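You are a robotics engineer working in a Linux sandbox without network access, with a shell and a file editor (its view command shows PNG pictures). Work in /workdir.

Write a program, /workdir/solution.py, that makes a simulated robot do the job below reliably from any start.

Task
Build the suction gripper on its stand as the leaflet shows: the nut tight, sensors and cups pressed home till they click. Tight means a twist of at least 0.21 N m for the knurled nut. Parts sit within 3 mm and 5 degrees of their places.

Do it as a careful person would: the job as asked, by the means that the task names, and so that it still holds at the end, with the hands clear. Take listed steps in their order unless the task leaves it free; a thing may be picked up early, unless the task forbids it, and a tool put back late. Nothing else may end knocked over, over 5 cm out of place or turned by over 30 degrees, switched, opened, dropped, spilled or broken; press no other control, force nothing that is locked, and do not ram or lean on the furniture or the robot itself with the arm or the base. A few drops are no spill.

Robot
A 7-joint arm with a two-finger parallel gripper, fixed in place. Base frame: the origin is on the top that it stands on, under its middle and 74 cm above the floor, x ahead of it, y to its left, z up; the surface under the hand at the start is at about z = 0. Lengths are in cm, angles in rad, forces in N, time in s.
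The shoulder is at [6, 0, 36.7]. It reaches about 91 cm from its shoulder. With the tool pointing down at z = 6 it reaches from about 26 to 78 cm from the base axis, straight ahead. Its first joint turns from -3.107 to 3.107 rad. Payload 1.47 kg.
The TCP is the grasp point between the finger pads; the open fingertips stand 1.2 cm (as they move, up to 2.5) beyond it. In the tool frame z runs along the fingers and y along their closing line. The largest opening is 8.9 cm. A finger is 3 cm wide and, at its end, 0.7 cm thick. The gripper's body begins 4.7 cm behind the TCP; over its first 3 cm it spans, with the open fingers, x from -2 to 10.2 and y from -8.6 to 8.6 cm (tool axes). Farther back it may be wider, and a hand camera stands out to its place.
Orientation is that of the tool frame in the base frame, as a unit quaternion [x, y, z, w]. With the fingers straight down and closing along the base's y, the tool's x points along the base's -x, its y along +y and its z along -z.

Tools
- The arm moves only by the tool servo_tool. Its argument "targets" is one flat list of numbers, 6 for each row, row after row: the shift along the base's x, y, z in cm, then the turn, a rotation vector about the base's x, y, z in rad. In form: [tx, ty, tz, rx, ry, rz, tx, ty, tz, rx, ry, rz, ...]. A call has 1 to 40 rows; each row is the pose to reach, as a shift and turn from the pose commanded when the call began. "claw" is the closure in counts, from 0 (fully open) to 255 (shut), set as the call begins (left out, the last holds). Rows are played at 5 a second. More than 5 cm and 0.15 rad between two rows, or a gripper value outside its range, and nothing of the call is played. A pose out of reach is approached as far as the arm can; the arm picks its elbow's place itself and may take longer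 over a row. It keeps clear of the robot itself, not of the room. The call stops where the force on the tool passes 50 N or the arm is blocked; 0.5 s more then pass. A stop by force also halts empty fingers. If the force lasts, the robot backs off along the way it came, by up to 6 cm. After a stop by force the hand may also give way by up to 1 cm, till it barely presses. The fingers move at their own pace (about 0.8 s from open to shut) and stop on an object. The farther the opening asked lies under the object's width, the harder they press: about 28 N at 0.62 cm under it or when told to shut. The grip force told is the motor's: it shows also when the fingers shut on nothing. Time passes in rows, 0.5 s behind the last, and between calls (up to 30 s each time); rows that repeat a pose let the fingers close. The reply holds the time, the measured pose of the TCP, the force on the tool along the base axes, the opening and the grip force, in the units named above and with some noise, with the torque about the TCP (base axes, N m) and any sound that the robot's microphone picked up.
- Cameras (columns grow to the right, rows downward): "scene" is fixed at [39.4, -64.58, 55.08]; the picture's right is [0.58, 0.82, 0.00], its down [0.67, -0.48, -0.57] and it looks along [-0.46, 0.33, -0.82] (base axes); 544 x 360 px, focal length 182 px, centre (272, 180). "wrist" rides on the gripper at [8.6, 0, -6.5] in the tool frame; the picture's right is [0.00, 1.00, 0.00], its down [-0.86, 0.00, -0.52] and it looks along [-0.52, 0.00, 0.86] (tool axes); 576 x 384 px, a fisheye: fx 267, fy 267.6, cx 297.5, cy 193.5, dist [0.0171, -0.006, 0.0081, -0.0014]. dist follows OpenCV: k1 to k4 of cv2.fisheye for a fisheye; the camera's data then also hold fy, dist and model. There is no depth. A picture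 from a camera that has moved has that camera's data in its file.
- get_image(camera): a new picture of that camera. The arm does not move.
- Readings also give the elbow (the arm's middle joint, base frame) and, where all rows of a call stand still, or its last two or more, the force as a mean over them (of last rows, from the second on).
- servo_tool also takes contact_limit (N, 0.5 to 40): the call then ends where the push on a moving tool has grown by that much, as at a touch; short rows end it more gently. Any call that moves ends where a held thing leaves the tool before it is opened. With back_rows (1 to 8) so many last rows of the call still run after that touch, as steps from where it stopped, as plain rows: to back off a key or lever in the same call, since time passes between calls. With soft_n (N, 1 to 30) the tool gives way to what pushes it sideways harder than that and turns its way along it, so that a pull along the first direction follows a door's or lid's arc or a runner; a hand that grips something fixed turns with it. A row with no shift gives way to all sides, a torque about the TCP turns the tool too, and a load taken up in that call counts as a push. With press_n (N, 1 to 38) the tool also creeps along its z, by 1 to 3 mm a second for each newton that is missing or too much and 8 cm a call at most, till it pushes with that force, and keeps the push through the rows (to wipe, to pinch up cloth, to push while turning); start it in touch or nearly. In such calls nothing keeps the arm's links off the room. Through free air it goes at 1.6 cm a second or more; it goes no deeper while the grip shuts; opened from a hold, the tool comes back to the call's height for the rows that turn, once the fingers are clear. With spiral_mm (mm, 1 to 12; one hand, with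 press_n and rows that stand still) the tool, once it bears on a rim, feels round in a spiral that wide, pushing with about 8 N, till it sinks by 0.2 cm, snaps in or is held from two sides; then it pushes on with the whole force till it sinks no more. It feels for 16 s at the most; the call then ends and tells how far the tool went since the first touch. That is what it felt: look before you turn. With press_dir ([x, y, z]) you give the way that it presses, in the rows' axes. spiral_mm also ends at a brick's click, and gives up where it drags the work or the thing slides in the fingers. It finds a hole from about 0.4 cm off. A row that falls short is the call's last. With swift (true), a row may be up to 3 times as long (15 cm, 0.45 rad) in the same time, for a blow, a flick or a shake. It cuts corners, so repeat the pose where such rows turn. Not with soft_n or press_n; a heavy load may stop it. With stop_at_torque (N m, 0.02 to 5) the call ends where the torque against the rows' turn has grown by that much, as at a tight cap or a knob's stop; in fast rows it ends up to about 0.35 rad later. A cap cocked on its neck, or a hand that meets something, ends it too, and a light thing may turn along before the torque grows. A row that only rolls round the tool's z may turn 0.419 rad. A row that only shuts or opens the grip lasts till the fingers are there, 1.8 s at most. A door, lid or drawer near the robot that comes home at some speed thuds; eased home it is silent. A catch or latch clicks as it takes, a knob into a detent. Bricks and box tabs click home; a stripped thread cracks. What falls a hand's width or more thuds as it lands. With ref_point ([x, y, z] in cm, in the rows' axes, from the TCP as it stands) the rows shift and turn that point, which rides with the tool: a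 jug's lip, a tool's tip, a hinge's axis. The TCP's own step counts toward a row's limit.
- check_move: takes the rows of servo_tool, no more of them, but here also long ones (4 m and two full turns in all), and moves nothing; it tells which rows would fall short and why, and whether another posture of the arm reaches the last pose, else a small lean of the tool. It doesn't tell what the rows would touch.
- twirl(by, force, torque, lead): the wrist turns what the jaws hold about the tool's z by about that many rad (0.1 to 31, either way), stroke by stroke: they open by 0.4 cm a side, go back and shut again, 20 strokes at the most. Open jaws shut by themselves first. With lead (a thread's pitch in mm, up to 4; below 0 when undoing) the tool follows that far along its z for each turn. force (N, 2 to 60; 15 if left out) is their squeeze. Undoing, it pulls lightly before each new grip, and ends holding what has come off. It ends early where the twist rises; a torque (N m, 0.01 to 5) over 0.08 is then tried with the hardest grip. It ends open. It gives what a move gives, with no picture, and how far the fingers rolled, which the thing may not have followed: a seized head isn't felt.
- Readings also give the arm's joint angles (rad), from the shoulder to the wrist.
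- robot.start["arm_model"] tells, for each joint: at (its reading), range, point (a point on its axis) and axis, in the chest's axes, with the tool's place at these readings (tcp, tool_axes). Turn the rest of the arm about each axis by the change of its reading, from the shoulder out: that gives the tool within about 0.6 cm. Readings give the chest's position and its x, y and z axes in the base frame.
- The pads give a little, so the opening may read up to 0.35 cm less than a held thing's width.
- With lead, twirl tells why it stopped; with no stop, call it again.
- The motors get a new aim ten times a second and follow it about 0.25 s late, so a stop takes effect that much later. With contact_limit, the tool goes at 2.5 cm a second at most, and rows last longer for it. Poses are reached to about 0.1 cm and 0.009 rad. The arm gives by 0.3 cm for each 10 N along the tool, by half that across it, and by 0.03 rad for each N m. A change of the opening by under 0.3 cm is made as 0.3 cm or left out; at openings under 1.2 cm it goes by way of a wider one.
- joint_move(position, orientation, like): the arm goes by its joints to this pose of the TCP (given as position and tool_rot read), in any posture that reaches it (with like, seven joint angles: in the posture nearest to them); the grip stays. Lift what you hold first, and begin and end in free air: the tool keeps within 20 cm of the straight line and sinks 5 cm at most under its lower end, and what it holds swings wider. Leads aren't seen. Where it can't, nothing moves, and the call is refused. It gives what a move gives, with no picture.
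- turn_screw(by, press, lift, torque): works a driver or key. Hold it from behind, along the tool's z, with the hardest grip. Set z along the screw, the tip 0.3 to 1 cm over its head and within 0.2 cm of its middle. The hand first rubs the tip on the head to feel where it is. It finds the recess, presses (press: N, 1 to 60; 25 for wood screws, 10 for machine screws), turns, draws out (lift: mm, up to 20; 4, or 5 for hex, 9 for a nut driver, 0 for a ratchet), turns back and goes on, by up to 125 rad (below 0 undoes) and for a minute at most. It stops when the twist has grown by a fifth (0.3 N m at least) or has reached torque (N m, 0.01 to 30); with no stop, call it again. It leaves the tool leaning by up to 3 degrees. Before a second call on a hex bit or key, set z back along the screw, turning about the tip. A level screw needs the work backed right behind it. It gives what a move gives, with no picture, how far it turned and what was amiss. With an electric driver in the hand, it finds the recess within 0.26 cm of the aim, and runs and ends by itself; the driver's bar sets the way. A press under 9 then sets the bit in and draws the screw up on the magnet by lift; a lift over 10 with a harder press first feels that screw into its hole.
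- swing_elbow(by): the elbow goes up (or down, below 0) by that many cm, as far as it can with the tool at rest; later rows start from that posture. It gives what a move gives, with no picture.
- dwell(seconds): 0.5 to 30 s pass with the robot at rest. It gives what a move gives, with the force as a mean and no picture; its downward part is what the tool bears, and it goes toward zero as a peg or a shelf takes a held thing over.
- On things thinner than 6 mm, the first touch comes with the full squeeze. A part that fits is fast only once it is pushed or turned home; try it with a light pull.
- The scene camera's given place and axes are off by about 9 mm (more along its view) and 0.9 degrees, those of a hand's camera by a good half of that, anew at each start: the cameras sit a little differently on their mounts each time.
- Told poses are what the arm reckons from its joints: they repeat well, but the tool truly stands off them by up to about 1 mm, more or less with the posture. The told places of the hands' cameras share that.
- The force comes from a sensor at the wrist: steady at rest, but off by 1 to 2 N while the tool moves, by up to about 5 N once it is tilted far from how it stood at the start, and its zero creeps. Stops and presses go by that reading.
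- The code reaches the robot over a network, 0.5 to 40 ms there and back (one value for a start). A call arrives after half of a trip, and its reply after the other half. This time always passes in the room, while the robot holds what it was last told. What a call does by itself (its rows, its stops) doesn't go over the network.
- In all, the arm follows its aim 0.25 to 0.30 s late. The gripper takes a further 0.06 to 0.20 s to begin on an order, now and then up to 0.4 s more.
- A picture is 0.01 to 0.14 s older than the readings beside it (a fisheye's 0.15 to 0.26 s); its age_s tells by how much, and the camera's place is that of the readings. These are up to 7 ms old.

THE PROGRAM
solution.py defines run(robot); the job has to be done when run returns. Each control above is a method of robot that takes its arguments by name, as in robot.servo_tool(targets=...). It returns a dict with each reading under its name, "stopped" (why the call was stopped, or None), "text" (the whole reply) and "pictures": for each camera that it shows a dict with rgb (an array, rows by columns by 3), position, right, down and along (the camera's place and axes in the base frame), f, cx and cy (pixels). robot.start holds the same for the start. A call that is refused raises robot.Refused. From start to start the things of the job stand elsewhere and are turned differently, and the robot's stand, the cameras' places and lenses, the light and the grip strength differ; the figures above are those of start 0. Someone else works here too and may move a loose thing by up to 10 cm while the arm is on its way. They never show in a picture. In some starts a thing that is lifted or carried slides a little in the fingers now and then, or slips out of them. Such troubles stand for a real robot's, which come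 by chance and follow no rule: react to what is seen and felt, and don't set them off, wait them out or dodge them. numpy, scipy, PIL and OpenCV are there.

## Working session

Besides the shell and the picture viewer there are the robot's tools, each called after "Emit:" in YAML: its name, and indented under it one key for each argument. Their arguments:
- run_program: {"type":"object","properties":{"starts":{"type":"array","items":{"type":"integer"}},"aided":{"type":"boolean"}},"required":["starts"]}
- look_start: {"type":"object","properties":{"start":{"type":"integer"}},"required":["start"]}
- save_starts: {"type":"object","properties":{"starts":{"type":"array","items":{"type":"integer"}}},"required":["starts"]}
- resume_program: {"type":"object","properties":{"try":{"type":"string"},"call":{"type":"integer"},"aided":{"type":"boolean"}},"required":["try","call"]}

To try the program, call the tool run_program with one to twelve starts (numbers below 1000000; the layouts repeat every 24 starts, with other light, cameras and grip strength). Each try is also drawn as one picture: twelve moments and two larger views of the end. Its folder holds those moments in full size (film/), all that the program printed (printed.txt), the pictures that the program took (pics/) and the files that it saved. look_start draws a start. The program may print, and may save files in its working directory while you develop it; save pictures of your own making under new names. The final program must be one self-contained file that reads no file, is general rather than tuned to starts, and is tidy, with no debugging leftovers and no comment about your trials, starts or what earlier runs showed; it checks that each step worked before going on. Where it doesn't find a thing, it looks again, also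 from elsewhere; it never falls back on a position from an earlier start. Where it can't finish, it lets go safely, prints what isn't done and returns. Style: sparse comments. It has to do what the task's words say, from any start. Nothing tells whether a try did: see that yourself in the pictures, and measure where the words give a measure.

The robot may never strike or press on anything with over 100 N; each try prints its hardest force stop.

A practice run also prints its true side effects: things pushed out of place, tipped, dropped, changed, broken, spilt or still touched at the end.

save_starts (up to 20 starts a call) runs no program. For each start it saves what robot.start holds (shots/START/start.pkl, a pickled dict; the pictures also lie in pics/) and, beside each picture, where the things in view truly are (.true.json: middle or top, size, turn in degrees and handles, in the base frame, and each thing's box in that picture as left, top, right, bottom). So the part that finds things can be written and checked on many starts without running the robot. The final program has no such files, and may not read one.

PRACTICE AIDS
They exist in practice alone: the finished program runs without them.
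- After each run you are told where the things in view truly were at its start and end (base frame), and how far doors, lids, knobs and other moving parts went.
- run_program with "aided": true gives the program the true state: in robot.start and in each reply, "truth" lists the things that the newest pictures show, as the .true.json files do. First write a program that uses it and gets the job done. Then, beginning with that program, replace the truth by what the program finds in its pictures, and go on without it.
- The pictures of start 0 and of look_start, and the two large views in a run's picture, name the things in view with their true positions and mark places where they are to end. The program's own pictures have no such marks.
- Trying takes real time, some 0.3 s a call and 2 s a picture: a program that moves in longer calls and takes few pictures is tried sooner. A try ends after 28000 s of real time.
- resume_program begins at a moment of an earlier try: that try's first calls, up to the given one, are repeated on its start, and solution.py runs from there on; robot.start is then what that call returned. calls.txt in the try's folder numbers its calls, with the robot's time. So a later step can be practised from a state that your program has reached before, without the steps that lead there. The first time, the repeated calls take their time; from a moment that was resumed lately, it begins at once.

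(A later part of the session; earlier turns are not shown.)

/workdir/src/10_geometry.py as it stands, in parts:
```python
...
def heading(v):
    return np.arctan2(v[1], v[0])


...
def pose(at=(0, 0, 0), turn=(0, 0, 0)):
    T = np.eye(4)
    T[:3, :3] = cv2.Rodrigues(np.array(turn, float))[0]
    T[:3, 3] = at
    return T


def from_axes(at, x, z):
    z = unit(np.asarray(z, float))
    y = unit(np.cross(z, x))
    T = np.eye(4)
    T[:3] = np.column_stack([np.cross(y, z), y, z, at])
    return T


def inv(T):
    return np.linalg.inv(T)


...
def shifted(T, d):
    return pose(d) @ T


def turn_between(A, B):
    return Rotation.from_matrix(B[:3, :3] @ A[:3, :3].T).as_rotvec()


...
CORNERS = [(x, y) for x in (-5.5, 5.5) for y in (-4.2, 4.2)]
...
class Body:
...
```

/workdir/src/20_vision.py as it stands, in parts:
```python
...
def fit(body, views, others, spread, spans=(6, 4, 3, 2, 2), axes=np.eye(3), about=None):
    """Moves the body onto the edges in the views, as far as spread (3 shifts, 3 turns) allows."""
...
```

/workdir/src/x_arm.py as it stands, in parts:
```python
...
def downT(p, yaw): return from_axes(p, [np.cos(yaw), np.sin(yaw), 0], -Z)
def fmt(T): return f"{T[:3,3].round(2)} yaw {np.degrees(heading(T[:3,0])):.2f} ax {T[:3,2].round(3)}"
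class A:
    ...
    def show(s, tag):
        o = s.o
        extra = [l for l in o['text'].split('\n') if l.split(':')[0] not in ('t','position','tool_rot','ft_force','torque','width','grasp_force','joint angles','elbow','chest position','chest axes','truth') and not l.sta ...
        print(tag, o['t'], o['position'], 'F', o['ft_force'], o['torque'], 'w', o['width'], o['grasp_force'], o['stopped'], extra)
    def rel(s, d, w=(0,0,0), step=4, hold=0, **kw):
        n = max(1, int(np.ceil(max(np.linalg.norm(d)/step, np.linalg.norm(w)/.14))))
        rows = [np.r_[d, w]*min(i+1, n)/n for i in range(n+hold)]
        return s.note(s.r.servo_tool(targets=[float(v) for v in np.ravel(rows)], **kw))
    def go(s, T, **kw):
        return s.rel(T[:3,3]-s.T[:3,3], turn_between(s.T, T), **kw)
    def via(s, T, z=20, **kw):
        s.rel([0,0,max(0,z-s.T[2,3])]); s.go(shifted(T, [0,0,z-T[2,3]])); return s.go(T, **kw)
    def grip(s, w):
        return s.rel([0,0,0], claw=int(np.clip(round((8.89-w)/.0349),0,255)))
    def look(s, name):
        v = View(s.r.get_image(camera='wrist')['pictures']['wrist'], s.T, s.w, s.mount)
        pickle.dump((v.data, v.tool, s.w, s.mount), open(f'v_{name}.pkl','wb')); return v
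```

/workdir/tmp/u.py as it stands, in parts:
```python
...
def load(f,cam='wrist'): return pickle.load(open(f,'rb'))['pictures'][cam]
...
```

```bash
cd /workdir; cat src/20_vision.py; cat src/x_arm.py; cat src/exp2.py
```

```text
# ---------------------------------------------------------------- pictures

class View:
    """A picture, with the tool's pose and the hand's opening when it was taken."""

    def __init__(self, picture, tool=None, width=None, mount=None):
        self.data, self.tool = picture, tool
        self.rgb = np.asarray(picture['rgb'], np.float32)
        self.told = from_axes(picture['position'], picture['right'], picture['along'])
        self.T = self.told if mount is None else self.told @ mount
        self.hand = None if tool is None else Body('hand', tool, hand_shape(round(width, 1)))
        self.masks = None

    @property
    def eye(self):
        return self.T[:3, 3]

    def project(self, P, T=None):
        T, c = self.T if T is None else T, self.data
        q = (P - T[:3, 3]) @ T[:3, :3]
        r = np.hypot(q[..., 0], q[..., 1]) + 1e-9
        if c.get('model') == 'fisheye':
            t = np.arctan2(r, q[..., 2])
            k, t2 = c['dist'], np.minimum(t * t, 2.0)
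            scale = t * (1 + t2 * (k[0] + t2 * (k[1] + t2 * (k[2] + t2 * k[3])))) / r
        else:
            scale = 1 / np.maximum(q[..., 2], 1e-3)
        return np.stack([c['cx'] + c['f'] * scale * q[..., 0], c['cy'] + c.get('fy', c['f']) * scale * q[..., 1]], -1)

    def inside(self, uv, border=4):
        c, (h, w) = self.data, self.rgb.shape[:2]
        u, v = uv[..., 0], uv[..., 1]
        ok = (u > border) & (u < w - 1 - border) & (v > border) & (v < h - 1 - border)
        if c.get('model') == 'fisheye':
            ok &= np.hypot(u - c['cx'], v - c['cy']) < 1.07 * c['f'] - border
        return ok

    def sample(self, image, uv):
        return cv2.remap(image, uv.astype(np.float32), None, cv2.INTER_LINEAR)

    def outline(self, body, others):
        """The visible outline of a body: points and tangents in its frame, picture normals, materials."""
        P, tangent, out, material, is_mark = body.shape.contour(apply(inv(body.T), self.eye))
        W = apply(body.T, P)
        uv = self.project(W)
        i = np.flatnonzero(self.inside(uv, 6))
        lift = np.where(is_mark[i, None], 0.12 * Z, 0.05 * out[i])
        start = apply(body.T, P[i] + lift)
        ray = unit(start - self.eye)
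        steps = np.sinh(np.linspace(-2.9, 2.4, 60)) * 1.6
        steps = np.maximum(steps, 2 - np.linalg.norm(start - self.eye, axis=1)[:, None])
        line = (start[:, None] + steps[..., None] * ray[:, None]).reshape(-1, 3)
        row, ahead = np.repeat(np.arange(len(i)), steps.shape[1]), steps.ravel() < 0.01
        lost = np.zeros(len(i), bool)
        for other in [body] + [b for b in others if b is not body] + ([self.hand] if self.hand else []):
            margin = 0 if other is body else 0.2 if other is self.hand else 0.03
            j, d = other.near(line, margin + 0.01)
            same = (other.shape.material == material[i][row[j], None]) & ~is_mark[i][row[j], None]
            lost[row[j][((d < margin) & (ahead[j, None] | same)).any(1)]] = True
        i = i[~lost & (W[i, 2] > -0.3)]
        along = unit(self.project(apply(body.T, P[i] + 0.02 * tangent[i])) - uv[i])
        normal = along[:, ::-1] * (1, -1)
        normal *= np.sign(((self.project(apply(body.T, P[i] + 0.02 * out[i])) - uv[i]) * normal).sum(1))[:, None]
        return P[i], normal, material[i]

    def find_edges(self, uv, normal, material, span):
        """The likeliest edge across each outline point: its offset in px and its strength."""
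        s = np.arange(-2 * span - 3, 2 * span + 4) / 2
        along = normal[:, ::-1] * (1, -1)
        colour = sum(self.sample(self.rgb, (uv + k * along)[:, None] + s[:, None] * normal[:, None])
                     for k in (-1, 0, 1)) / 3
        drop = colour[:, :-4] - colour[:, 4:]
        step = (drop * CONTRAST[material][:, None]).sum(2)
        steel = material == STEEL
        step[steel] = np.linalg.norm(drop[steel], axis=2) / 1.7
        s = s[2:-2]
        peak = (step[:, 1:-1] >= step[:, :-2]) & (step[:, 1:-1] >= step[:, 2:])
        weighed = np.sqrt(np.maximum(step[:, 1:-1], 0)) * peak * np.exp(-0.5 * (s[1:-1] / (0.8 * span)) ** 2)
        k, n = weighed.argmax(1) + 1, np.arange(len(uv))
        a, b, c = step[n, k - 1], step[n, k], step[n, k + 1]
        offset = s[k] + 0.25 * np.clip((a - c) / np.minimum(a - 2 * b + c, -1e-6), -1, 1)
        return offset, np.where(weighed.max(1) > 0, b, 0)


def solve(residuals, spread, weights, scale, start=None):
    """Robust Gauss-Newton; spread is the prior deviation of each unknown from zero."""
    spread = np.asarray(spread, float)
    x = np.zeros(len(spread)) if start is None else np.array(start, float)
    free = np.flatnonzero(spread > 0)
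    r = residuals(x)
    J = np.column_stack([(residuals(x + 1e-4 * np.eye(len(x))[k]) - r) / 1e-4 for k in free])
    prior, dx = np.diag(spread[free] ** -2.0), np.zeros(len(free))
    for _ in range(5):
        w = weights / (1 + ((r + J @ dx) / scale) ** 2) ** 2
        dx = -np.linalg.solve(J.T @ (w[:, None] * J) + prior, J.T @ (w * r) + prior @ x[free])
    x[free] += dx
    return x


class Match:
    """The edges that a view shows along a body's outline."""

    def __init__(self, view, body, others):
        self.view, self.body = view, body
        self.P, self.normal, self.material = view.outline(body, others)

    def search(self, span):
        uv = self.view.project(apply(self.body.T, self.P))
        self.offset, strength = self.view.find_edges(uv, self.normal, self.material, span)
        self.found = uv + self.offset[:, None] * self.normal
        self.weight = np.clip((strength - 4) / 16, 0, 1)

    def misses(self, T, camera=None):
        return ((self.view.project(apply(T, self.P), camera) - self.found) * self.normal).sum(1)


def matches(bodies, views, others):
    found = [Match(view, body, others) for body in bodies for view in views]
    return [m for m in found if len(m.P) >= 6]


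def nudged(T, x, about, axes=np.eye(3)):
    """T after a shift x[:3] and a turn x[3:] about a point, both in the given axes."""
    return pose(about + axes @ x[:3], axes @ x[3:]) @ pose(-about) @ T


def support(found):
    """The share of the outline that lies on an edge of the right kind."""
    for m in found:
        m.search(2)
    hits = [m.weight / (1 + (m.offset / 0.8) ** 4) for m in found]
    return float(np.concatenate(hits).mean()) if hits else 0.0


def fit(body, views, others, spread, spans=(6, 4, 3, 2, 2), axes=np.eye(3), about=None):
    """Moves the body onto the edges in the views, as far as spread (3 shifts, 3 turns) allows."""
    T0, x, found = body.T, np.zeros(6), []
    about = body.centre if about is None else about
    for k, span in enumerate(spans):
        if k in (0, len(spans) - 2):
            found = matches([body], views, others)
        if not found:
            break
        for m in found:
            m.search(span)
        x = solve(lambda x: np.concatenate([m.misses(nudged(T0, x, about, axes)) for m in found]), spread,
                  np.concatenate([m.weight for m in found]), span / 2, x)
        body.T = nudged(T0, x, about, axes)
    body.score, body.seen = support(found), sum(len(m.P) for m in found)
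    return body


def calibrate(bodies, views, others, mount, spans=(8, 6, 4, 3, 2, 2)):
    """Fits the camera's true seat on the hand together with bodies that lie on the table."""
    x = np.r_[mount[:3, 3], turn_between(np.eye(4), mount), np.zeros(6 * len(bodies))]
    spread = np.r_[[0.6] * 3, [0.012] * 3, [2, 2, 0.02, 0, 0, 0.2] * len(bodies)]
    starts = [(b.T, b.centre) for b in bodies]

    def place(x):
        return {b: nudged(T, x[6 * k + 6:6 * k + 12], about) for k, (b, (T, about)) in enumerate(zip(bodies, starts))}

    def residuals(x):
        T, seat = place(x), pose(x[:3], x[3:6])
        return np.concatenate([m.misses(T[m.body], m.view.told @ seat) for m in found])

    for k, span in enumerate(spans):
        if k in (0, len(spans) - 3):
            found = matches(bodies, views, others)
        for m in found:
            m.search(span)
        x = solve(residuals, spread, np.concatenate([m.weight for m in found]), span / 2, x)
        mount = pose(x[:3], x[3:6])
        for view in views:
            view.T = view.told @ mount
        for body, T in place(x).items():
            body.T = T
    return mount, support(found)

import pickle
def downT(p, yaw): return from_axes(p, [np.cos(yaw), np.sin(yaw), 0], -Z)
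def fmt(T): return f"{T[:3,3].round(2)} yaw {np.degrees(heading(T[:3,0])):.2f} ax {T[:3,2].round(3)}"
class A:
    def __init__(s, robot):
        s.r = robot; s.note(robot.start); s.mount = np.eye(4); s.n = 0
    def note(s, o):
        s.o = o; s.T = pose(o['position']); s.T[:3,:3] = Rotation.from_quat(o['tool_rot']).as_matrix(); s.w = o['width']; return o
    def show(s, tag):
        o = s.o
        extra = [l for l in o['text'].split('\n') if l.split(':')[0] not in ('t','position','tool_rot','ft_force','torque','width','grasp_force','joint angles','elbow','chest position','chest axes','truth') and not l.startswith('joints allow')]
        print(tag, o['t'], o['position'], 'F', o['ft_force'], o['torque'], 'w', o['width'], o['grasp_force'], o['stopped'], extra)
    def rel(s, d, w=(0,0,0), step=4, hold=0, **kw):
        n = max(1, int(np.ceil(max(np.linalg.norm(d)/step, np.linalg.norm(w)/.14))))
        rows = [np.r_[d, w]*min(i+1, n)/n for i in range(n+hold)]
        return s.note(s.r.servo_tool(targets=[float(v) for v in np.ravel(rows)], **kw))
    def go(s, T, **kw):
        return s.rel(T[:3,3]-s.T[:3,3], turn_between(s.T, T), **kw)
    def via(s, T, z=20, **kw):
        s.rel([0,0,max(0,z-s.T[2,3])]); s.go(shifted(T, [0,0,z-T[2,3]])); return s.go(T, **kw)
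    def grip(s, w):
        return s.rel([0,0,0], claw=int(np.clip(round((8.89-w)/.0349),0,255)))
    def look(s, name):
        v = View(s.r.get_image(camera='wrist')['pictures']['wrist'], s.T, s.w, s.mount)
        pickle.dump((v.data, v.tool, s.w, s.mount), open(f'v_{name}.pkl','wb')); return v
def run(robot):
    a = A(robot); yaw = lambda d: (0,0,np.radians(d))
    a.note(robot.joint_move(position=[40, 22, 30], orientation=list(Rotation.from_matrix(downT([0,0,0],0.4)[:3,:3]).as_quat()), like=[0.4,-0.2,0,2.2,0,1.1,0]))
    a.mount = pose([-0.148,-0.218,1.012],[.0044,-.001,.0034])
    stand=Body('stand',pose((39.93,28.06,0),yaw(45.05)));car=Body('carrier',pose((31.2,9.9,0),yaw(57)));gd=Body('guide',pose((22.6,-5.9,0),yaw(44)))
    al=[stand]
    def put(b, hold, target, hover, name, ref, lim=4):
        a.via(shifted(target, [0,0,hover]) @ inv(hold), hold=2)
        v = a.look(name+'_hover'); b.T = a.T @ hold
        T0 = ref.T.copy(); fit(ref, [v], al+[b], [.2,.2,.02,0,0,.01], spans=(3,2,2)); target = ref.T @ inv(T0) @ target
        print(' ref', fmt(ref.T), ref.score, ref.seen, 'was', fmt(T0))
        fit(b, [v], al, [.2,.2,.02,.003,.003,.02 if b.kind in ('carrier','guide') else 0], spans=(4,3,2,2)); print(' held', fmt(inv(a.T)@b.T), b.score, b.seen, 'was', fmt(hold))
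        d = target[:3,3]-b.T[:3,3]; w = turn_between(b.T,target)
        a.rel([d[0],d[1],0], [0,0,w[2]], hold=1)
        print(' expect z', a.T[2,3]+d[2])
        a.rel([0,0,d[2]-.3], step=.25, contact_limit=lim) if abs(d[2])<9 else 0; a.show(' touch')
        a.note(robot.dwell(seconds=.5)); a.show(' dwell')
        b.T = target
    def pick(b, h, ang, opening, name):
        G = downT(b.T[:3,3]+[0,0,h+2.47], ang)
        a.via(shifted(G,[0,0,7]), hold=2, claw=int((8.89-opening)/.0349))
        v = a.look(name+'_over'); fit(b,[v],al,[1,1,0,0,0,.1 if b.kind in ('carrier','guide') else 0]); print(name, fmt(b.T), b.score, b.seen)
        G = downT(b.T[:3,3]+[0,0,h+2.47], ang)
        a.go(G, step=1, hold=2); a.show(' at'); a.look(name+'_at')
        a.grip(0); a.show(' shut'); a.look(name+'_shut')
        hold = inv(a.T) @ b.T
        a.rel([0,0,3], step=1, hold=3); a.show(' lifted'); a.look(name+'_lift')
        return hold
    def release(w):
        a.grip(w); a.show(' open'); a.rel([0,0,7], step=2, hold=2)
    # the stem beside the stand first
    st=Body('stem',pose((41.4,36.2,0)))
    hold=pick(st,2.6,np.radians(-45),2.2,'s0')
    a.via(pose((48,8,1))@inv(hold)); a.rel([0,0,-1.3],step=.1,contact_limit=2); a.show(' set'); release(2.2); a.look('s0_done')
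    st.T=pose((48,8,0))
    hold=pick(car,.15,np.radians(57),5.2,'car')
    put(car,hold,stand.T@pose((0,0,6.2)),5.2,'car',stand); release(5.2); al.append(car); a.look('car_done')
    for k,(p,c) in enumerate(zip([(48,8),(55,19.9),(70.9,24.1)],CORNERS)):
        st=Body('stem',pose((*p,0)))
        hold=pick(st,2.6,np.radians(20),2.2,f'stem{k}')
        put(st,hold,car.T@pose((*c,.07),yaw(0)),2.2,f'stem{k}',car); release(2.2); al.append(st); a.look(f'stem{k}_done')
```

```bash
cd /workdir; cat runs/011_start7/printed.txt | cut -c1-330; ls runs/011_start7; tail -5 runs/011_start7/calls.txt; cat tmp/dev.py; cat tmp/u.py
```

```text
s0 [41.38 36.24  0.  ] yaw 0.00 ax [0. 0. 1.] 0.6957089607687554 84
 at 10.2 [41.38, 36.24, 5.1] F [0.1, 0.1, 0.0] [-0.01, 0.02, 0.01] w 2.2 0.1 None ['mean force: [0.03, 0.11, 0.01]']
 shut 11.4 [41.38, 36.24, 5.09] F [-0.2, 0.0, 0.1] [0.0, -0.02, 0.01] w 0.8 27.8 None ['mean force: [-0.06, -0.03, 0.17]']
 lifted 13.1 [41.36, 36.25, 8.12] F [0.0, -0.1, -0.3] [0.02, 0.0, 0.0] w 0.8 28.4 None ['mean force: [-0.06, -0.08, -0.25]']
 set 20.9 [47.99, 8.03, 5.09] F [0.1, 0.0, 0.1] [0.01, -0.02, 0.01] w 0.8 28.1 stopped in row 12: the force on the tool changed by as much as was asked; the commanded pose now lies on the row's line, as far along as the tool got ["stopped in row 12: the force on the tool changed by as much as was asked; the commanded pose now li
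 open 22.0 [47.98, 8.03, 5.08] F [-0.3, 0.0, 0.0] [0.0, -0.04, 0.01] w 2.17 0.0 None ['mean force: [-0.11, -0.01, 0.06]']
car [31.21  9.87  0.  ] yaw 56.94 ax [0. 0. 1.] 0.7819497460266708 165
 at 31.9 [31.23, 9.9, 2.59] F [0.0, 0.0, 0.1] [0.01, -0.01, 0.0] w 5.28 0.0 None ['mean force: [-0.04, 0.04, 0.0]']
 shut 33.4 [31.21, 9.91, 2.6] F [0.1, 0.1, 0.2] [0.0, 0.0, 0.0] w 3.59 27.7 None ['mean force: [-0.04, -0.09, 0.63]']
 lifted 35.2 [31.23, 9.85, 5.61] F [0.0, -0.2, -2.1] [0.04, 0.01, 0.01] w 3.59 27.8 None ['mean force: [-0.09, -0.14, -1.99]']
 ref [39.93 28.08 -0.  ] yaw 45.01 ax [0. 0. 1.] 0.6606571420219784 59 was [39.93 28.06  0.  ] yaw 45.05 ax [0. 0. 1.]
 held [-0.04 -0.08  2.61] yaw 0.06 ax [-0.001  0.003 -1.   ] 0.8963444848173672 105 was [-0.02  0.01  2.6 ] yaw 0.19 ax [-0.004  0.003 -1.   ]
 expect z 8.884030519062144
 touch 42.5 [39.99, 28.12, 13.38] F [0.0, -0.1, -2.2] [0.01, 0.0, 0.0] w 3.59 28.5 stopped in row 5: the force on the tool changed by as much as was asked; the commanded pose now lies on the row's line, as far along as the tool got ["stopped in row 5: the force on the tool changed by as much as was asked; the commanded pose now 
 dwell 43.5 [40.0, 28.13, 13.4] F [-0.3, -0.1, -2.2] [0.03, -0.04, 0.01] w 3.59 28.4 None ['mean force: [-0.16, -0.07, -2.22]']
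 open 44.6 [40.02, 28.14, 13.39] F [0.0, -0.1, 0.0] [0.0, 0.0, 0.0] w 5.17 0.1 None ['mean force: [-0.19, -0.24, -0.55]']
stem0 [48.03  8.07  0.  ] yaw 0.00 ax [0. 0. 1.] 0.7990233161754329 83
 at 54.3 [48.05, 8.14, 5.04] F [-0.1, -0.2, 0.1] [0.02, 0.0, 0.0] w 2.28 0.0 None ['mean force: [-0.05, -0.19, -0.14]']
 shut 55.4 [48.05, 8.13, 5.05] F [0.0, -0.7, 0.2] [0.01, -0.02, 0.0] w 0.8 28.1 None ['mean force: [0.01, -0.49, 0.17]']
 lifted 57.2 [48.05, 8.1, 8.03] F [-0.2, -0.1, -0.2] [0.02, -0.03, 0.0] w 0.8 28.1 None ['mean force: [-0.19, -0.05, -0.15]']
 ref [39.96 28.06  6.19] yaw 45.47 ax [0. 0. 1.] 0.924537821980544 107 was [39.93 28.08  6.2 ] yaw 45.01 ax [0. 0. 1.]
 held [ 0.06 -0.06  5.06] yaw 20.15 ax [-0.003 -0.005 -1.   ] 0.9267238924801334 13 was [-0.02  0.08  5.05] yaw 20.15 ax [-0.003 -0.005 -1.   ]
 expect z 11.305953564507494
 touch 65.2 [39.23, 21.21, 11.32] F [-0.4, -0.2, 1.9] [0.03, 0.0, 0.01] w 0.8 27.8 stopped in row 10: the force on the tool changed by as much as was asked; the commanded pose now lies on the row's line, as far along as the tool got ["stopped in row 10: the force on the tool changed by as much as was asked; the commanded pose no
 dwell 66.2 [39.23, 21.21, 11.32] F [0.1, -0.1, 1.9] [0.03, 0.01, 0.01] w 0.8 27.9 None ['mean force: [-0.14, -0.16, 1.83]']
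 open 67.3 [39.19, 21.19, 11.29] F [0.0, -0.2, 0.1] [0.03, 0.0, 0.01] w 2.17 0.0 None ['mean force: [-0.04, -0.09, 0.68]']
stem1 [54.95 19.89  0.  ] yaw 0.00 ax [0. 0. 1.] 0.8291796847917944 83
 at 75.4 [54.95, 19.92, 5.06] F [0.2, -0.1, 0.2] [0.02, 0.03, 0.01] w 2.17 0.1 None ['mean force: [0.1, -0.18, 0.09]']
 shut 76.6 [54.95, 19.92, 5.06] F [0.1, -0.3, 0.2] [0.03, 0.01, 0.01] w 0.8 27.9 None ['mean force: [0.16, -0.26, 0.19]']
 lifted 78.3 [54.98, 19.84, 8.01] F [-0.1, -0.2, -0.5] [0.04, -0.01, 0.0] w 0.8 27.8 None ['mean force: [-0.2, -0.18, -0.18]']
 ref [40.   28.07  6.17] yaw 45.99 ax [0. 0. 1.] 0.8300553538951817 130 was [39.96 28.06  6.19] yaw 45.47 ax [0. 0. 1.]
 held [0.07 0.01 5.07] yaw 20.04 ax [ 0.002  0.    -1.   ] 0.7674064007500637 12 was [-0.02  0.02  5.06] yaw 20.04 ax [ 0.002  0.    -1.   ]
 expect z 11.328482740139568
 touch 86.5 [33.18, 26.98, 11.35] F [0.1, -0.4, 2.4] [0.02, 0.0, 0.0] w 0.8 28.0 stopped in row 10: the force on the tool changed by as much as was asked; the commanded pose now lies on the row's line, as far along as the tool got ["stopped in row 10: the force on the tool changed by as much as was asked; the commanded pose now 
 dwell 87.5 [33.17, 26.98, 11.35] F [0.7, 0.3, 2.5] [-0.03, -0.04, 0.01] w 0.8 27.8 None ['mean force: [0.42, -0.07, 2.49]']
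 open 88.4 [33.13, 26.97, 11.29] F [-0.3, 0.0, -0.1] [0.01, -0.04, 0.01] w 2.17 0.1 None ['mean force: [-0.04, -0.1, 0.62]']
stem2 [70.92 24.11  0.  ] yaw 0.00 ax [0. 0. 1.] 0.8086974868781126 82
 at 97.1 [70.87, 24.1, 5.11] F [0.0, -0.2, 0.2] [0.04, 0.01, 0.01] w 2.17 0.1 None ['mean force: [-0.04, -0.04, -0.02]']
 shut 98.2 [70.86, 24.1, 5.09] F [-0.1, -0.1, 0.2] [0.03, 0.0, 0.0] w 0.8 27.8 None ['mean force: [-0.08, -0.16, 0.17]']
 lifted 100.0 [70.88, 24.11, 8.09] F [-0.3, 0.1, -0.3] [-0.01, -0.03, 0.01] w 0.8 27.7 None ['mean force: [-0.26, 0.01, -0.25]']
 ref [40.   28.02  6.19] yaw 45.55 ax [0. 0. 1.] 0.9260167749136162 114 was [40.   28.07  6.17] yaw 45.99 ax [0. 0. 1.]
 held [ 0.12 -0.04  5.09] yaw 19.81 ax [ 0.004 -0.001 -1.   ] 0.9873122198321181 12 was [0.04 0.02 5.09] yaw 19.81 ax [ 0.004 -0.001 -1.   ]
 expect z 11.362920995720119
 touch 107.6 [46.86, 28.95, 12.17] F [-0.2, 0.1, -0.3] [-0.02, -0.03, 0.0] w 0.8 28.1 stopped in row 8: the force on the tool changed by as much as was asked; the commanded pose now lies on the row's line, as far along as the tool got ["stopped in row 8: the force on the tool changed by as much as was asked; the commanded pose n
 dwell 108.6 [46.86, 28.95, 12.18] F [-0.3, 0.1, -0.2] [-0.02, -0.04, 0.01] w 0.8 28.2 None ['mean force: [-0.17, -0.05, -0.27]']
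 open 109.8 [46.86, 28.95, 12.17] F [-0.3, 0.0, 0.1] [0.0, -0.04, 0.01] w 2.17 0.0 None ['mean force: [-0.19, -0.07, -0.03]']
calls.txt
film
film.png
pics
printed.txt
solution.py
v_car_at.pkl
v_car_done.pkl
v_car_hover.pkl
v_car_lift.pkl
v_car_over.pkl
v_car_shut.pkl
v_s0_at.pkl
v_s0_done.pkl
v_s0_lift.pkl
v_s0_over.pkl
v_s0_shut.pkl
v_stem0_at.pkl
v_stem0_done.pkl
v_stem0_hover.pkl
v_stem0_lift.pkl
v_stem0_over.pkl
v_stem0_shut.pkl
v_stem1_at.pkl
v_stem1_done.pkl
v_stem1_hover.pkl
v_stem1_lift.pkl
v_stem1_over.pkl
v_stem1_shut.pkl
v_stem2_at.pkl
v_stem2_done.pkl
v_stem2_hover.pkl
v_stem2_lift.pkl
v_stem2_over.pkl
v_stem2_shut.pkl
94 107.6 s servo_tool
95 108.6 s dwell
96 109.8 s servo_tool
97 111.5 s servo_tool
98 111.5 s get_image
import sys,glob,pickle,json,time
sys.path.insert(0,'/workdir/tmp')
from u import mont,save
for _f in sorted(glob.glob('/workdir/src/[1-8]*.py')): exec(compile(open(_f).read(),_f,'exec'))
MOUNT0=from_axes([8.6,0,-6.5],[0,1,0],[-.518,0,.855])
def oldview(f,mount=None,width=8.9):
    c=pickle.load(open(f,'rb'))['pictures']['wrist'];T=from_axes(c['position'],c['right'],c['along'])
    return View(c,T@inv(MOUNT0),width,mount)
def overlay(v,bodies,others=(),s=3,crop=None,gain=1.3):
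    im=cv2.resize(np.clip(v.rgb*gain,0,255).astype(np.uint8),None,fx=s,fy=s,interpolation=cv2.INTER_CUBIC)
    for b in bodies:
        m=Match(v,b,list(others))
        if not len(m.P): continue
        m.search(2)
        for q,o,w in zip(v.project(apply(b.T,m.P)),m.offset,m.weight):
            q=(q+.5)*s-.5
            cv2.circle(im,(int(round(q[0])),int(round(q[1]))),1,(0,255,0) if abs(o)<.8 and w>.5 else (255,0,255),-1)
    if crop is not None:
        c,r=crop;q=(v.project(np.asarray(c,float))+.5)*s
        im=cv2.getRectSubPix(im,(2*r,2*r),(float(q[0]),float(q[1])))
    return im
def dims(items):
    """items: list of (body, views, others); joint LSQ over face offsets and per-body planar poses"""
    sh=items[0][0].shape;ns=len(sh.mid);nm=len(sh.marks);rows=[];rs=[];ws=[];nb=len(items)
    N=ns*6+nm*2+3*nb
    for k,(b,views,others) in enumerate(items):
      for m in matches([b],views,others):
        m.search(3);r=m.misses(b.T);P=m.P.copy();G=[]
        for a in np.eye(3):
            m.P=P+1e-3*a;G.append((m.misses(b.T)-r)/1e-3)
        G=np.array(G).T;d=abs(sh.distances(P));d+=(sh.material[None]!=m.material[:,None])*9
        for n,(p,g) in enumerate(zip(P,G)):
            J=np.zeros(N);mk=[j for j,(x,y,z,rr,_) in enumerate(sh.marks) if abs(np.linalg.norm(p-(x,y,z))-rr)<1e-4 and abs(p[2]-z)<1e-4]
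            if mk:
                j=mk[0];J[ns*6+2*j]=g@unit(p-sh.marks[j][:3]);J[ns*6+2*j+1]=g[2]
            else:
                i=d[n].argmin();q=p-sh.mid[i];h=sh.half[i];f=(q[2]/h[2]+1)/2
                if sh.round[i]:
                    e=g@unit(q*[1,1,0])
                    if sh.slope[i]: J[i*6]=e*(1-f);J[i*6+1]=e*f
                    else: J[i*6]=e
                else:
                    for a in (0,1):
                        if abs(abs(q[a])-h[a])<1e-4:
                            if abs(sh.mid[i][a])<1e-6: J[i*6+2*a]=g[a]*np.sign(q[a])
                            else: J[i*6+2*a+int(q[a]>0)]=g[a]
                J[i*6+4]=g[2]*(1-f)*(sh.mid[i][2]-h[2]>.01);J[i*6+5]=g[2]*f
            gw=b.T[:3,:3]@g;J[N-3*k-3:N-3*k]=gw[0],gw[1],g@np.cross(Z,p)
            rows.append(J);rs.append(r[n]);ws.append(m.weight[n])
    J=np.array(rows);r=np.array(rs);w0=np.array(ws);x=np.zeros(N)
    for sc in (2,2,1,1,.7,.7,.7):
        w=w0/(1+((r+J@x)/sc)**2)**2;H=J.T@(w[:,None]*J)+np.eye(N)*10;x=-np.linalg.solve(H,J.T@(w*r))
    sd=np.sqrt(np.diag(np.linalg.inv(H)))
    f=lambda v,j: f'{v+x[j]:.2f}' + ('' if sd[j]<.03 else '?' if sd[j]<.08 else '??')
    for i in range(ns):
        c,h=sh.mid[i],sh.half[i];j=i*6
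        if sh.round[i]: s='r '+(f(h[0]-sh.slope[i]*h[2],j)+' '+f(h[0]+sh.slope[i]*h[2],j+1) if sh.slope[i] else f(h[0],j))
        else: s=' '.join('xy'[a]+' '+(f(h[a],j+2*a) if abs(c[a])<1e-6 else f(c[a]-h[a],j+2*a)+'..'+f(c[a]+h[a],j+2*a+1)) for a in (0,1))
        print('  ',s,'z',f(c[2]-h[2],j+4),f(c[2]+h[2],j+5))
    for j,mk in enumerate(sh.marks): print('   mark r',f(mk[3],ns*6+2*j),'z',f(mk[2],ns*6+2*j+1),end=';')
    print()
import pickle,cv2,numpy as np
def proj(c,P):
    P=np.asarray(P,float); d=P-c['position']
    x=d@c['right'];y=d@c['down'];z=d@c['along']
    if c.get('model')!='fisheye':
        return np.stack([c['cx']+c['f']*x/z,c['cy']+c['f']*y/z],-1)
    r=np.hypot(x,y)+1e-9;t=np.arctan2(r,z);k=c['dist'];t2=t*t
    td=t*(1+t2*(k[0]+t2*(k[1]+t2*(k[2]+t2*k[3]))))
    return np.stack([c['cx']+c['f']*td*x/r,c['cy']+c['fy']*td*y/r],-1)
def rect(c,o,u,v,w,h,s):
    a,b=np.meshgrid(np.arange(int(w*s))/s,np.arange(int(h*s))/s)
    P=np.array(o)+a[...,None]*np.array(u)+b[...,None]*np.array(v)
    q=proj(c,P).astype(np.float32)
    return cv2.remap(c['rgb'],q[...,0],q[...,1],cv2.INTER_CUBIC)
def save(n,im): cv2.imwrite(n,im[:,:,::-1] if im.ndim==3 else im)
def load(f,cam='wrist'): return pickle.load(open(f,'rb'))['pictures'][cam]
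def mont(ims,n,name='tmp/a.png',s=1,gain=1):
    ims=[cv2.resize(np.clip(i*float(gain),0,255).astype(np.uint8),None,fx=s,fy=s,interpolation=cv2.INTER_CUBIC) for i in ims]
    while len(ims)%n: ims.append(ims[0]*0)
    save(name,np.vstack([np.hstack(ims[i:i+n]) for i in range(0,len(ims),n)]))
from scipy.spatial.transform import Rotation as Rot
from scipy.optimize import least_squares
def rays(c,uv):
    uv=np.asarray(uv,float)
    x=(uv[...,0]-c['cx'])/c['f'];y=(uv[...,1]-c['cy'])/c['fy'];td=np.hypot(x,y)+1e-12;t=td.copy();k=c['dist']
    for _ in range(6):
        t2=t*t; t=td/(1+t2*(k[0]+t2*(k[1]+t2*(k[2]+t2*k[3]))))
    s=np.sin(t)/td
    return (x*s)[...,None]*c['right']+(y*s)[...,None]*c['down']+np.cos(t)[...,None]*c['along']
def fix(c,x):
    c=dict(c);A=np.stack([c['right'],c['down'],c['along']],1)
    u,_,vt=np.linalg.svd(A);A=u@vt
    c['position']=c['position']+A@x[:3];A=A@Rot.from_rotvec(x[3:6]).as_matrix()
    c['right'],c['down'],c['along']=A.T
    return c
def tri2(p1,d1,p2,d2):
    w=p1-p2;b=(d1*d2).sum(-1);d=(d1*w).sum(-1);e=(d2*w).sum(-1);den=1-b*b+1e-9
    s=(b*e-d)/den;t=(e-b*d)/den
    A=p1+s[...,None]*d1;B=p2+t[...,None]*d2
    return (A+B)/2,np.linalg.norm(A-B,axis=-1),s,t
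def grid(c,o,u,v,a0,a1,b0,b1,s=60,step=1):
    """rectified view of plane o+a*u+b*v, b upward, with a cm grid"""
    o=np.array(o,float);u=np.array(u,float);v=np.array(v,float)
    im=rect(c,o+a0*u+b1*v,u,-v,a1-a0,b1-b0,s).copy()
    ov=im.copy()
    for a in np.arange(np.ceil(a0),a1,step):
        x=int(round((a-a0)*s));cv2.line(ov,(x,0),(x,im.shape[0]),(0,255,0),1);cv2.putText(im,f'{a:g}',(x+2,12),0,.45,(255,255,0),1);cv2.putText(ov,f'{a:g}',(x+2,12),0,.45,(255,255,0),1)
    for b in np.arange(np.ceil(b0),b1,step):
        y=int(round((b1-b)*s));cv2.line(ov,(0,y),(im.shape[1],y),(0,255,0),1);cv2.putText(im,f'{b:g}',(2,y-2),0,.45,(255,255,0),1);cv2.putText(ov,f'{b:g}',(2,y-2),0,.45,(255,255,0),1)
    return (im*.7+ov*.3).astype(np.uint8)
def ax(deg):
    a=np.radians(deg);return np.array([np.cos(a),np.sin(a),0]),np.array([-np.sin(a),np.cos(a),0])
```

```bash
cd /workdir; ls shots/7 shots/7/pics; cat shots/7/pics/*scene*.true.json | python3 -c "
import json,sys
d=json.load(sys.stdin)
print(type(d))
for t in (d if isinstance(d,list) else d.get('things',d)): print(t)
"
```

```text
shots/7:
pics
start.pkl

shots/7/pics:
000_scene.json
000_scene.png
000_scene.true.json
000_wrist.json
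000_wrist.png
000_wrist.true.json
<class 'dict'>
{'name': 'carrier frame', 'centre': [31.2, 9.8, 1.2], 'size': [13.4, 11.0, 2.4], 'yaw': 57.0, 'tilt': 0, 'foot_top_z': [0.0, 2.4], 'box': [211, 168, 239, 200]}
{'name': 'guide frame', 'centre': [22.6, -6.0, 0.5], 'size': [13.4, 11.0, 1.0], 'yaw': 44.0, 'tilt': 0, 'foot_top_z': [0.0, 1.0], 'box': [206, 139, 235, 164]}
{'name': 'cup stem', 'centre': [55.0, 19.8, 3.2], 'size': [1.6, 1.6, 6.3], 'yaw': 66.0, 'tilt': 0, 'foot_top_z': [0.0, 6.3], 'box': [179, 235, 189, 241]}
{'name': 'cup stem', 'centre': [41.4, 36.1, 3.2], 'size': [1.6, 1.6, 6.3], 'yaw': -37.0, 'tilt': 0, 'foot_top_z': [0.0, 6.3]}
{'name': 'cup stem', 'centre': [59.0, 59.9, 3.2], 'size': [1.6, 1.6, 6.3], 'yaw': -33.0, 'tilt': 0, 'foot_top_z': [0.0, 6.3]}
{'name': 'cup stem', 'centre': [70.9, 24.0, 3.2], 'size': [1.6, 1.6, 6.3], 'yaw': 116.0, 'tilt': 0, 'foot_top_z': [0.0, 6.3], 'box': [139, 279, 153, 284]}
{'name': 'suction cup', 'centre': [45.7, 16.2, 1.1], 'size': [2.6, 2.6, 2.2], 'yaw': -155.0, 'tilt': 0, 'foot_top_z': [0.0, 2.2], 'box': [199, 212, 206, 219]}
{'name': 'suction cup', 'centre': [39.7, 17.2, 1.1], 'size': [2.6, 2.6, 2.2], 'yaw': -159.0, 'tilt': 0, 'foot_top_z': [0.0, 2.2], 'box': [213, 204, 220, 211]}
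{'name': 'suction cup', 'centre': [35.6, 33.1, 1.1], 'size': [2.6, 2.6, 2.2], 'yaw': -145.0, 'tilt': 77, 'foot_top_z': [-0.9, 3.1], 'box': [246, 228, 254, 235]}
{'name': 'suction cup', 'centre': [72.3, 45.6, 1.1], 'size': [2.6, 2.6, 2.2], 'yaw': 95.0, 'tilt': 0, 'foot_top_z': [0.0, 2.2], 'box': [170, 344, 182, 356]}
{'name': 'board sensor', 'centre': [29.8, 21.9, 2.0], 'size': [1.9, 1.9, 4.0], 'yaw': -46.0, 'tilt': 0, 'foot_top_z': [0.0, 4.0]}
{'name': 'board sensor', 'centre': [55.6, 26.8, 2.0], 'size': [1.9, 1.9, 4.0], 'yaw': 93.0, 'tilt': 0, 'foot_top_z': [0.0, 4.0], 'box': [189, 253, 197, 259]}
{'name': 'knurled nut', 'centre': [63.5, 32.8, 0.8], 'size': [2.8, 2.7, 1.5], 'yaw': 99.0, 'tilt': 0, 'foot_top_z': [0.0, 1.5], 'box': [178, 283, 188, 292]}
{'name': 'parts holder', 'centre': [56.9, 43.5, 0.8], 'size': [20.0, 15.0, 1.6], 'yaw': 45.0, 'tilt': 0, 'foot_top_z': [0.0, 1.6], 'box': [185, 265, 245, 344]}
```

View /workdir/runs/011_start7/film.png

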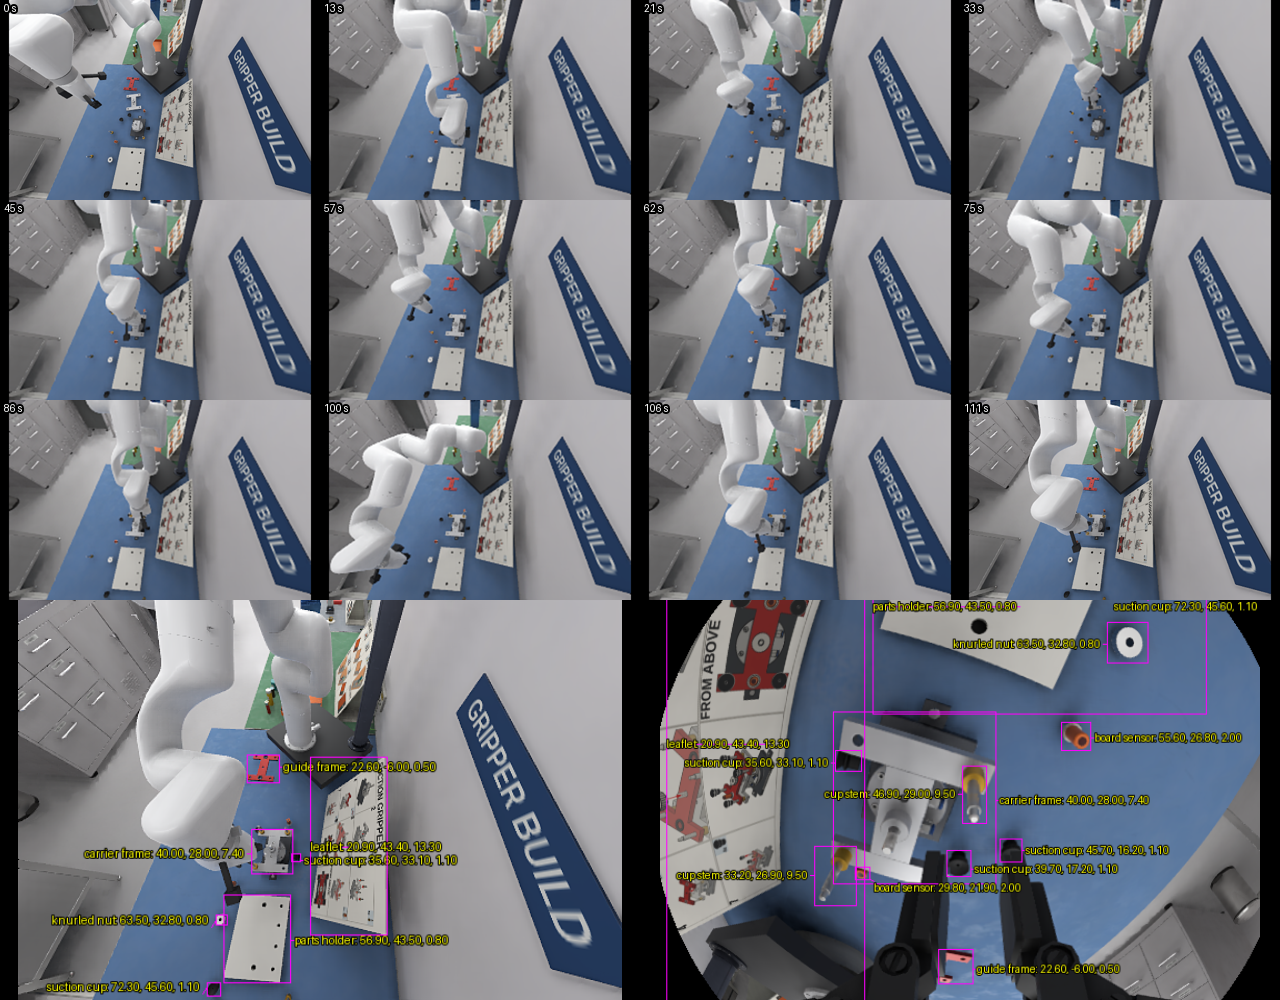

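```bash
cd /workdir; cat > src/exp3.py <<'EOF'
def run(robot):
    a = A(robot) if 'position' in robot.start else None
    if a is None:
        robot.start = robot.dwell(seconds=.5); a = A(robot)
    yaw = lambda d: (0,0,np.radians(d))
    a.mount = pose([-0.148,-0.218,1.012],[.0044,-.001,.0034])
    stand=Body('stand',pose((39.93,28.06,0),yaw(45.05)));car=Body('carrier',pose((40,28.04,6.2),yaw(45.5)));gd=Body('guide',pose((22.6,-5.9,0),yaw(44)))
    al=[stand,car]+[Body('stem',car.T@pose((*c,.07))) for c in CORNERS[:3]]
    def sink(z, lim=4):
        for k in range(4):
            a.rel([0,0,z-.25-a.T[2,3]], step=.25, contact_limit=lim); a.show(' touch')
            if a.T[2,3]<z+.1: break
    def put(b, hold, target, hover, name, ref, lim=4, ang=None):
        if ang is not None: target = downT(target[:3,3]+[0,0,hold[2,3]], ang) @ hold
        a.via(shifted(target, [0,0,hover]) @ inv(hold), hold=2)
        v = a.look(name+'_hover'); b.T = a.T @ hold
        T0 = ref.T.copy(); fit(ref, [v], al+[b], [.2,.2,.02,0,0,.01], spans=(3,2,2)); target = ref.T @ inv(T0) @ target
        print(' ref', fmt(ref.T), ref.score, ref.seen, 'was', fmt(T0))
        fit(b, [v], al, [.2,.2,.02,.003,.003,.02 if b.kind in ('carrier','guide') else 0], spans=(4,3,2,2)); print(' held', fmt(inv(a.T)@b.T), b.score, b.seen, 'was', fmt(hold))
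        if b.kind!='guide': b.T=a.T@hold
        d = target[:3,3]-b.T[:3,3]; w = turn_between(b.T,target)
        a.rel([d[0],d[1],0], [0,0,w[2]], hold=1)
        z=a.T[2,3]+d[2];print(' expect z', z)
        b.T = target
        return z
    def pick(b, h, ang, opening, name, shut=0):
        G = downT(b.T[:3,3]+[0,0,h+2.47], ang)
        a.via(shifted(G,[0,0,7]), hold=2, claw=int((8.89-opening)/.0349))
        v = a.look(name+'_over'); fit(b,[v],al,[1,1,0,0,0,.1 if b.kind in ('carrier','guide') else 0]); print(name, fmt(b.T), b.score, b.seen)
        G = downT(b.T[:3,3]+[0,0,h+2.47], ang)
        a.go(G, step=1, hold=2); a.look(name+'_at')
        a.grip(shut); a.show(' shut'); a.look(name+'_shut')
        hold = inv(a.T) @ b.T
        a.rel([0,0,3], step=1, hold=3); a.show(' lifted')
        return hold
    def release(w):
        a.grip(w); a.show(' open'); a.rel([0,0,7], step=2, hold=2)
    st=Body('stem',pose((59,59.9,0)))
    az=heading(st.T[:3,3]-[6,0,0]);e=np.array([np.cos(az),np.sin(az),0]);t=np.radians(35)
    def tilted(p): 
        z=np.sin(t)*e-np.cos(t)*Z; return from_axes(p-z*(2.47-.9),e,z)
    a.via(shifted(tilted(st.T[:3,3]+[0,0,4]),[0,0,5]-2*e),hold=2);a.show('far')
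    v=a.look('far_over');fit(st,[v],al,[1,1,0,0,0,0]);print(fmt(st.T),st.score,st.seen)
    a.go(tilted(st.T[:3,3]+[0,0,4]),step=1,hold=2);a.show(' at');a.look('far_at');a.grip(0);a.show(' shut');hold=inv(a.T)@st.T
    a.rel([0,0,4]-2*e,step=1);a.via(pose((52,10,1),yaw(-20))@inv(hold));a.rel([0,0,-1.3],step=.1,contact_limit=2); a.show(' set');a.grip(2.2);a.rel(-a.T[:3,2]*5,hold=2);a.look('far_set')
    st.T=pose((52,10,0))
    hold=pick(st,2.6,np.radians(20),2.2,'stem3')
    z=put(st,hold,car.T@pose((*CORNERS[3],.07)),2.2,'stem3',car,ang=np.radians(20));sink(z);release(2.2);al.append(st)
    hold=pick(gd,.1,np.radians(44),5.2,'gd')
    z=put(gd,hold,car.T@pose((0,0,2.4)),4.8,'gd',car);sink(z);a.look('gd_in');release(5.2);al.append(gd);a.look('gd_done')
    nut=Body('nut',pose((63.5,32.8,0)))
    hold=pick(nut,.55,np.radians(40),4.2,'nut')
    z=put(nut,hold,stand.T@pose((0,0,9.4)),2.2,'nut',gd,ang=np.radians(40));sink(z);a.look('nut_on')
EOF
cat src/10_geometry.py src/20_vision.py src/x_arm.py src/exp3.py > solution.py
```

```text
(no output)
```

Emit:
resume_program:
  try: "011_start7"
  call: 97
  aided: true

```text
start 7: the program ran to its end; ended at 203 s after 73 calls; force stops 0; side effects: vg nut is still touched; picture: runs/012_start7/film.png
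truly, at the start (base frame, cm): carrier frame middle [31.2, 9.8, 1.2], turned 57.0 degrees; guide frame middle [22.6, -6.0, 0.5], turned 44.0 degrees; cup stem middle [55.0, 19.8, 3.2], turned 66.0 degrees; cup stem middle [41.4, 36.1, 3.2], turned -37.0 degrees; cup stem middle [59.0, 59.9, 3.2], turned -33.0 degrees; cup stem middle [70.9, 24.0, 3.2], turned 116.0 degrees; suction cup middle [45.7, 16.2, 1.1], turned -155.0 degrees; suction cup middle [39.7, 17.2, 1.1], turned -159.0 degrees; suction cup middle [35.6, 33.1, 1.1], turned -145.0 degrees; suction cup middle [72.3, 45.6, 1.1], turned 95.0 degrees; board sensor middle [29.8, 21.9, 2.0], turned -46.0 degrees; board sensor middle [55.6, 26.8, 2.0], turned 93.0 degrees; knurled nut middle [63.5, 32.8, 0.8], turned 99.0 degrees; parts holder middle [56.9, 43.5, 0.8], turned 45.0 degrees
truly, at the end (base frame, cm): carrier frame middle [40.0, 28.0, 7.4], turned 46.0 degrees; guide frame middle [39.9, 28.0, 9.1], turned 46.0 degrees; cup stem middle [39.1, 21.1, 9.5], turned 9.0 degrees; cup stem middle [40.8, 34.9, 9.5], turned -53.0 degrees; cup stem middle [46.8, 29.0, 9.5], turned 167.0 degrees; suction cup middle [45.7, 16.2, 1.1], turned -155.0 degrees; suction cup middle [39.7, 17.2, 1.1], turned -159.0 degrees; suction cup middle [35.6, 33.1, 1.1], turned -145.0 degrees; suction cup middle [72.3, 45.6, 1.1], turned 95.0 degrees; board sensor middle [55.6, 26.8, 2.0], turned 93.0 degrees; knurled nut middle [39.9, 28.0, 11.4], turned 100.0 degrees; leaflet middle [20.9, 43.4, 13.3], turned 40.0 degrees; parts holder middle [56.9, 43.5, 0.8], turned 45.0 degrees
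pose now lies on the row's line, as far along as the tool got ["stopped in row 21: the force on the tool changed by as much as was asked; the commanded pose now lies on the row's line, as far along as the tool got"]
 open 180.7 [39.93, 28.03, 11.21] F [-0.1, 0.0, 0.0] [0.0, -0.01, 0.01] w 5.17 0.0 None ['mean force: [-0.03, -0.12, -0.4]']
nut [63.48 32.91  0.  ] yaw 0.00 ax [0. 0. 1.] 0.7462710996693265 64
 shut 190.9 [63.51, 32.93, 3.06] F [0.2, -0.4, 0.2] [-0.01, -0.03, 0.0] w 2.75 27.8 None ['mean force: [0.06, -0.42, 0.04]']
 lifted 192.6 [63.45, 32.92, 6.04] F [0.1, 0.0, -0.6] [0.01, 0.02, 0.0] w 2.75 28.2 None ['mean force: [0.03, -0.03, -0.6]']
 ref [39.88 28.05  8.59] yaw 45.87 ax [0. 0. 1.] 0.7384425994312637 93 was [39.93 28.03  8.59] yaw 45.83 ax [0. 0. 1.]
 held [-0.   -0.06  3.06] yaw 39.77 ax [-0.004  0.    -1.   ] 0.994491366164671 27 was [-0.03 -0.01  3.06] yaw 39.77 ax [-0.004  0.001 -1.   ]
 expect z 12.462559949233125
 touch 200.0 [39.97, 28.09, 13.78] F [0.4, -0.8, -0.1] [0.01, 0.01, 0.0] w 2.75 28.1 stopped in row 6: the force on the tool changed by as much as was asked; the commanded pose now lies on the row's line, as far along as the tool got ["stopped in row 6: the force on the tool changed by as much as was asked; the commanded pose now lies on the row's line, as far along as the tool got"]
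 touch 201.1 [39.99, 28.07, 13.76] F [-0.1, -0.7, 0.5] [0.02, -0.01, 0.0] w 2.75 27.6 stopped in row 3: the force on the tool changed by as much as was asked; the commanded pose now lies on the row's line, as far along as the tool got ["stopped in row 3: the force on the tool changed by as much as was asked; the commanded pose now lies on the row's line, as far along as the tool got"]
 touch 202.1 [39.99, 28.06, 13.74] F [0.2, -0.5, 0.2] [-0.01, 0.02, 0.0] w 2.75 27.9 stopped in row 3: the force on the tool changed by as much as was asked; the commanded pose now lies on the row's line, as far along as the tool got ["stopped in row 3: the force on the tool changed by as much as was asked; the commanded pose now lies on the row's line, as far along as the tool got"]
 touch 203.1 [39.99, 28.06, 13.74] F [0.2, -0.5, 0.4] [-0.01, 0.03, 0.0] w 2.75 28.1 stopped in row 2: the force on the tool changed by as much as was asked; the commanded pose now lies on the row's line, as far along as the tool got ["stopped in row 2: the force on the tool changed by as much as was asked; the commanded pose now lies on the row's line, as far along as the tool got"]
```

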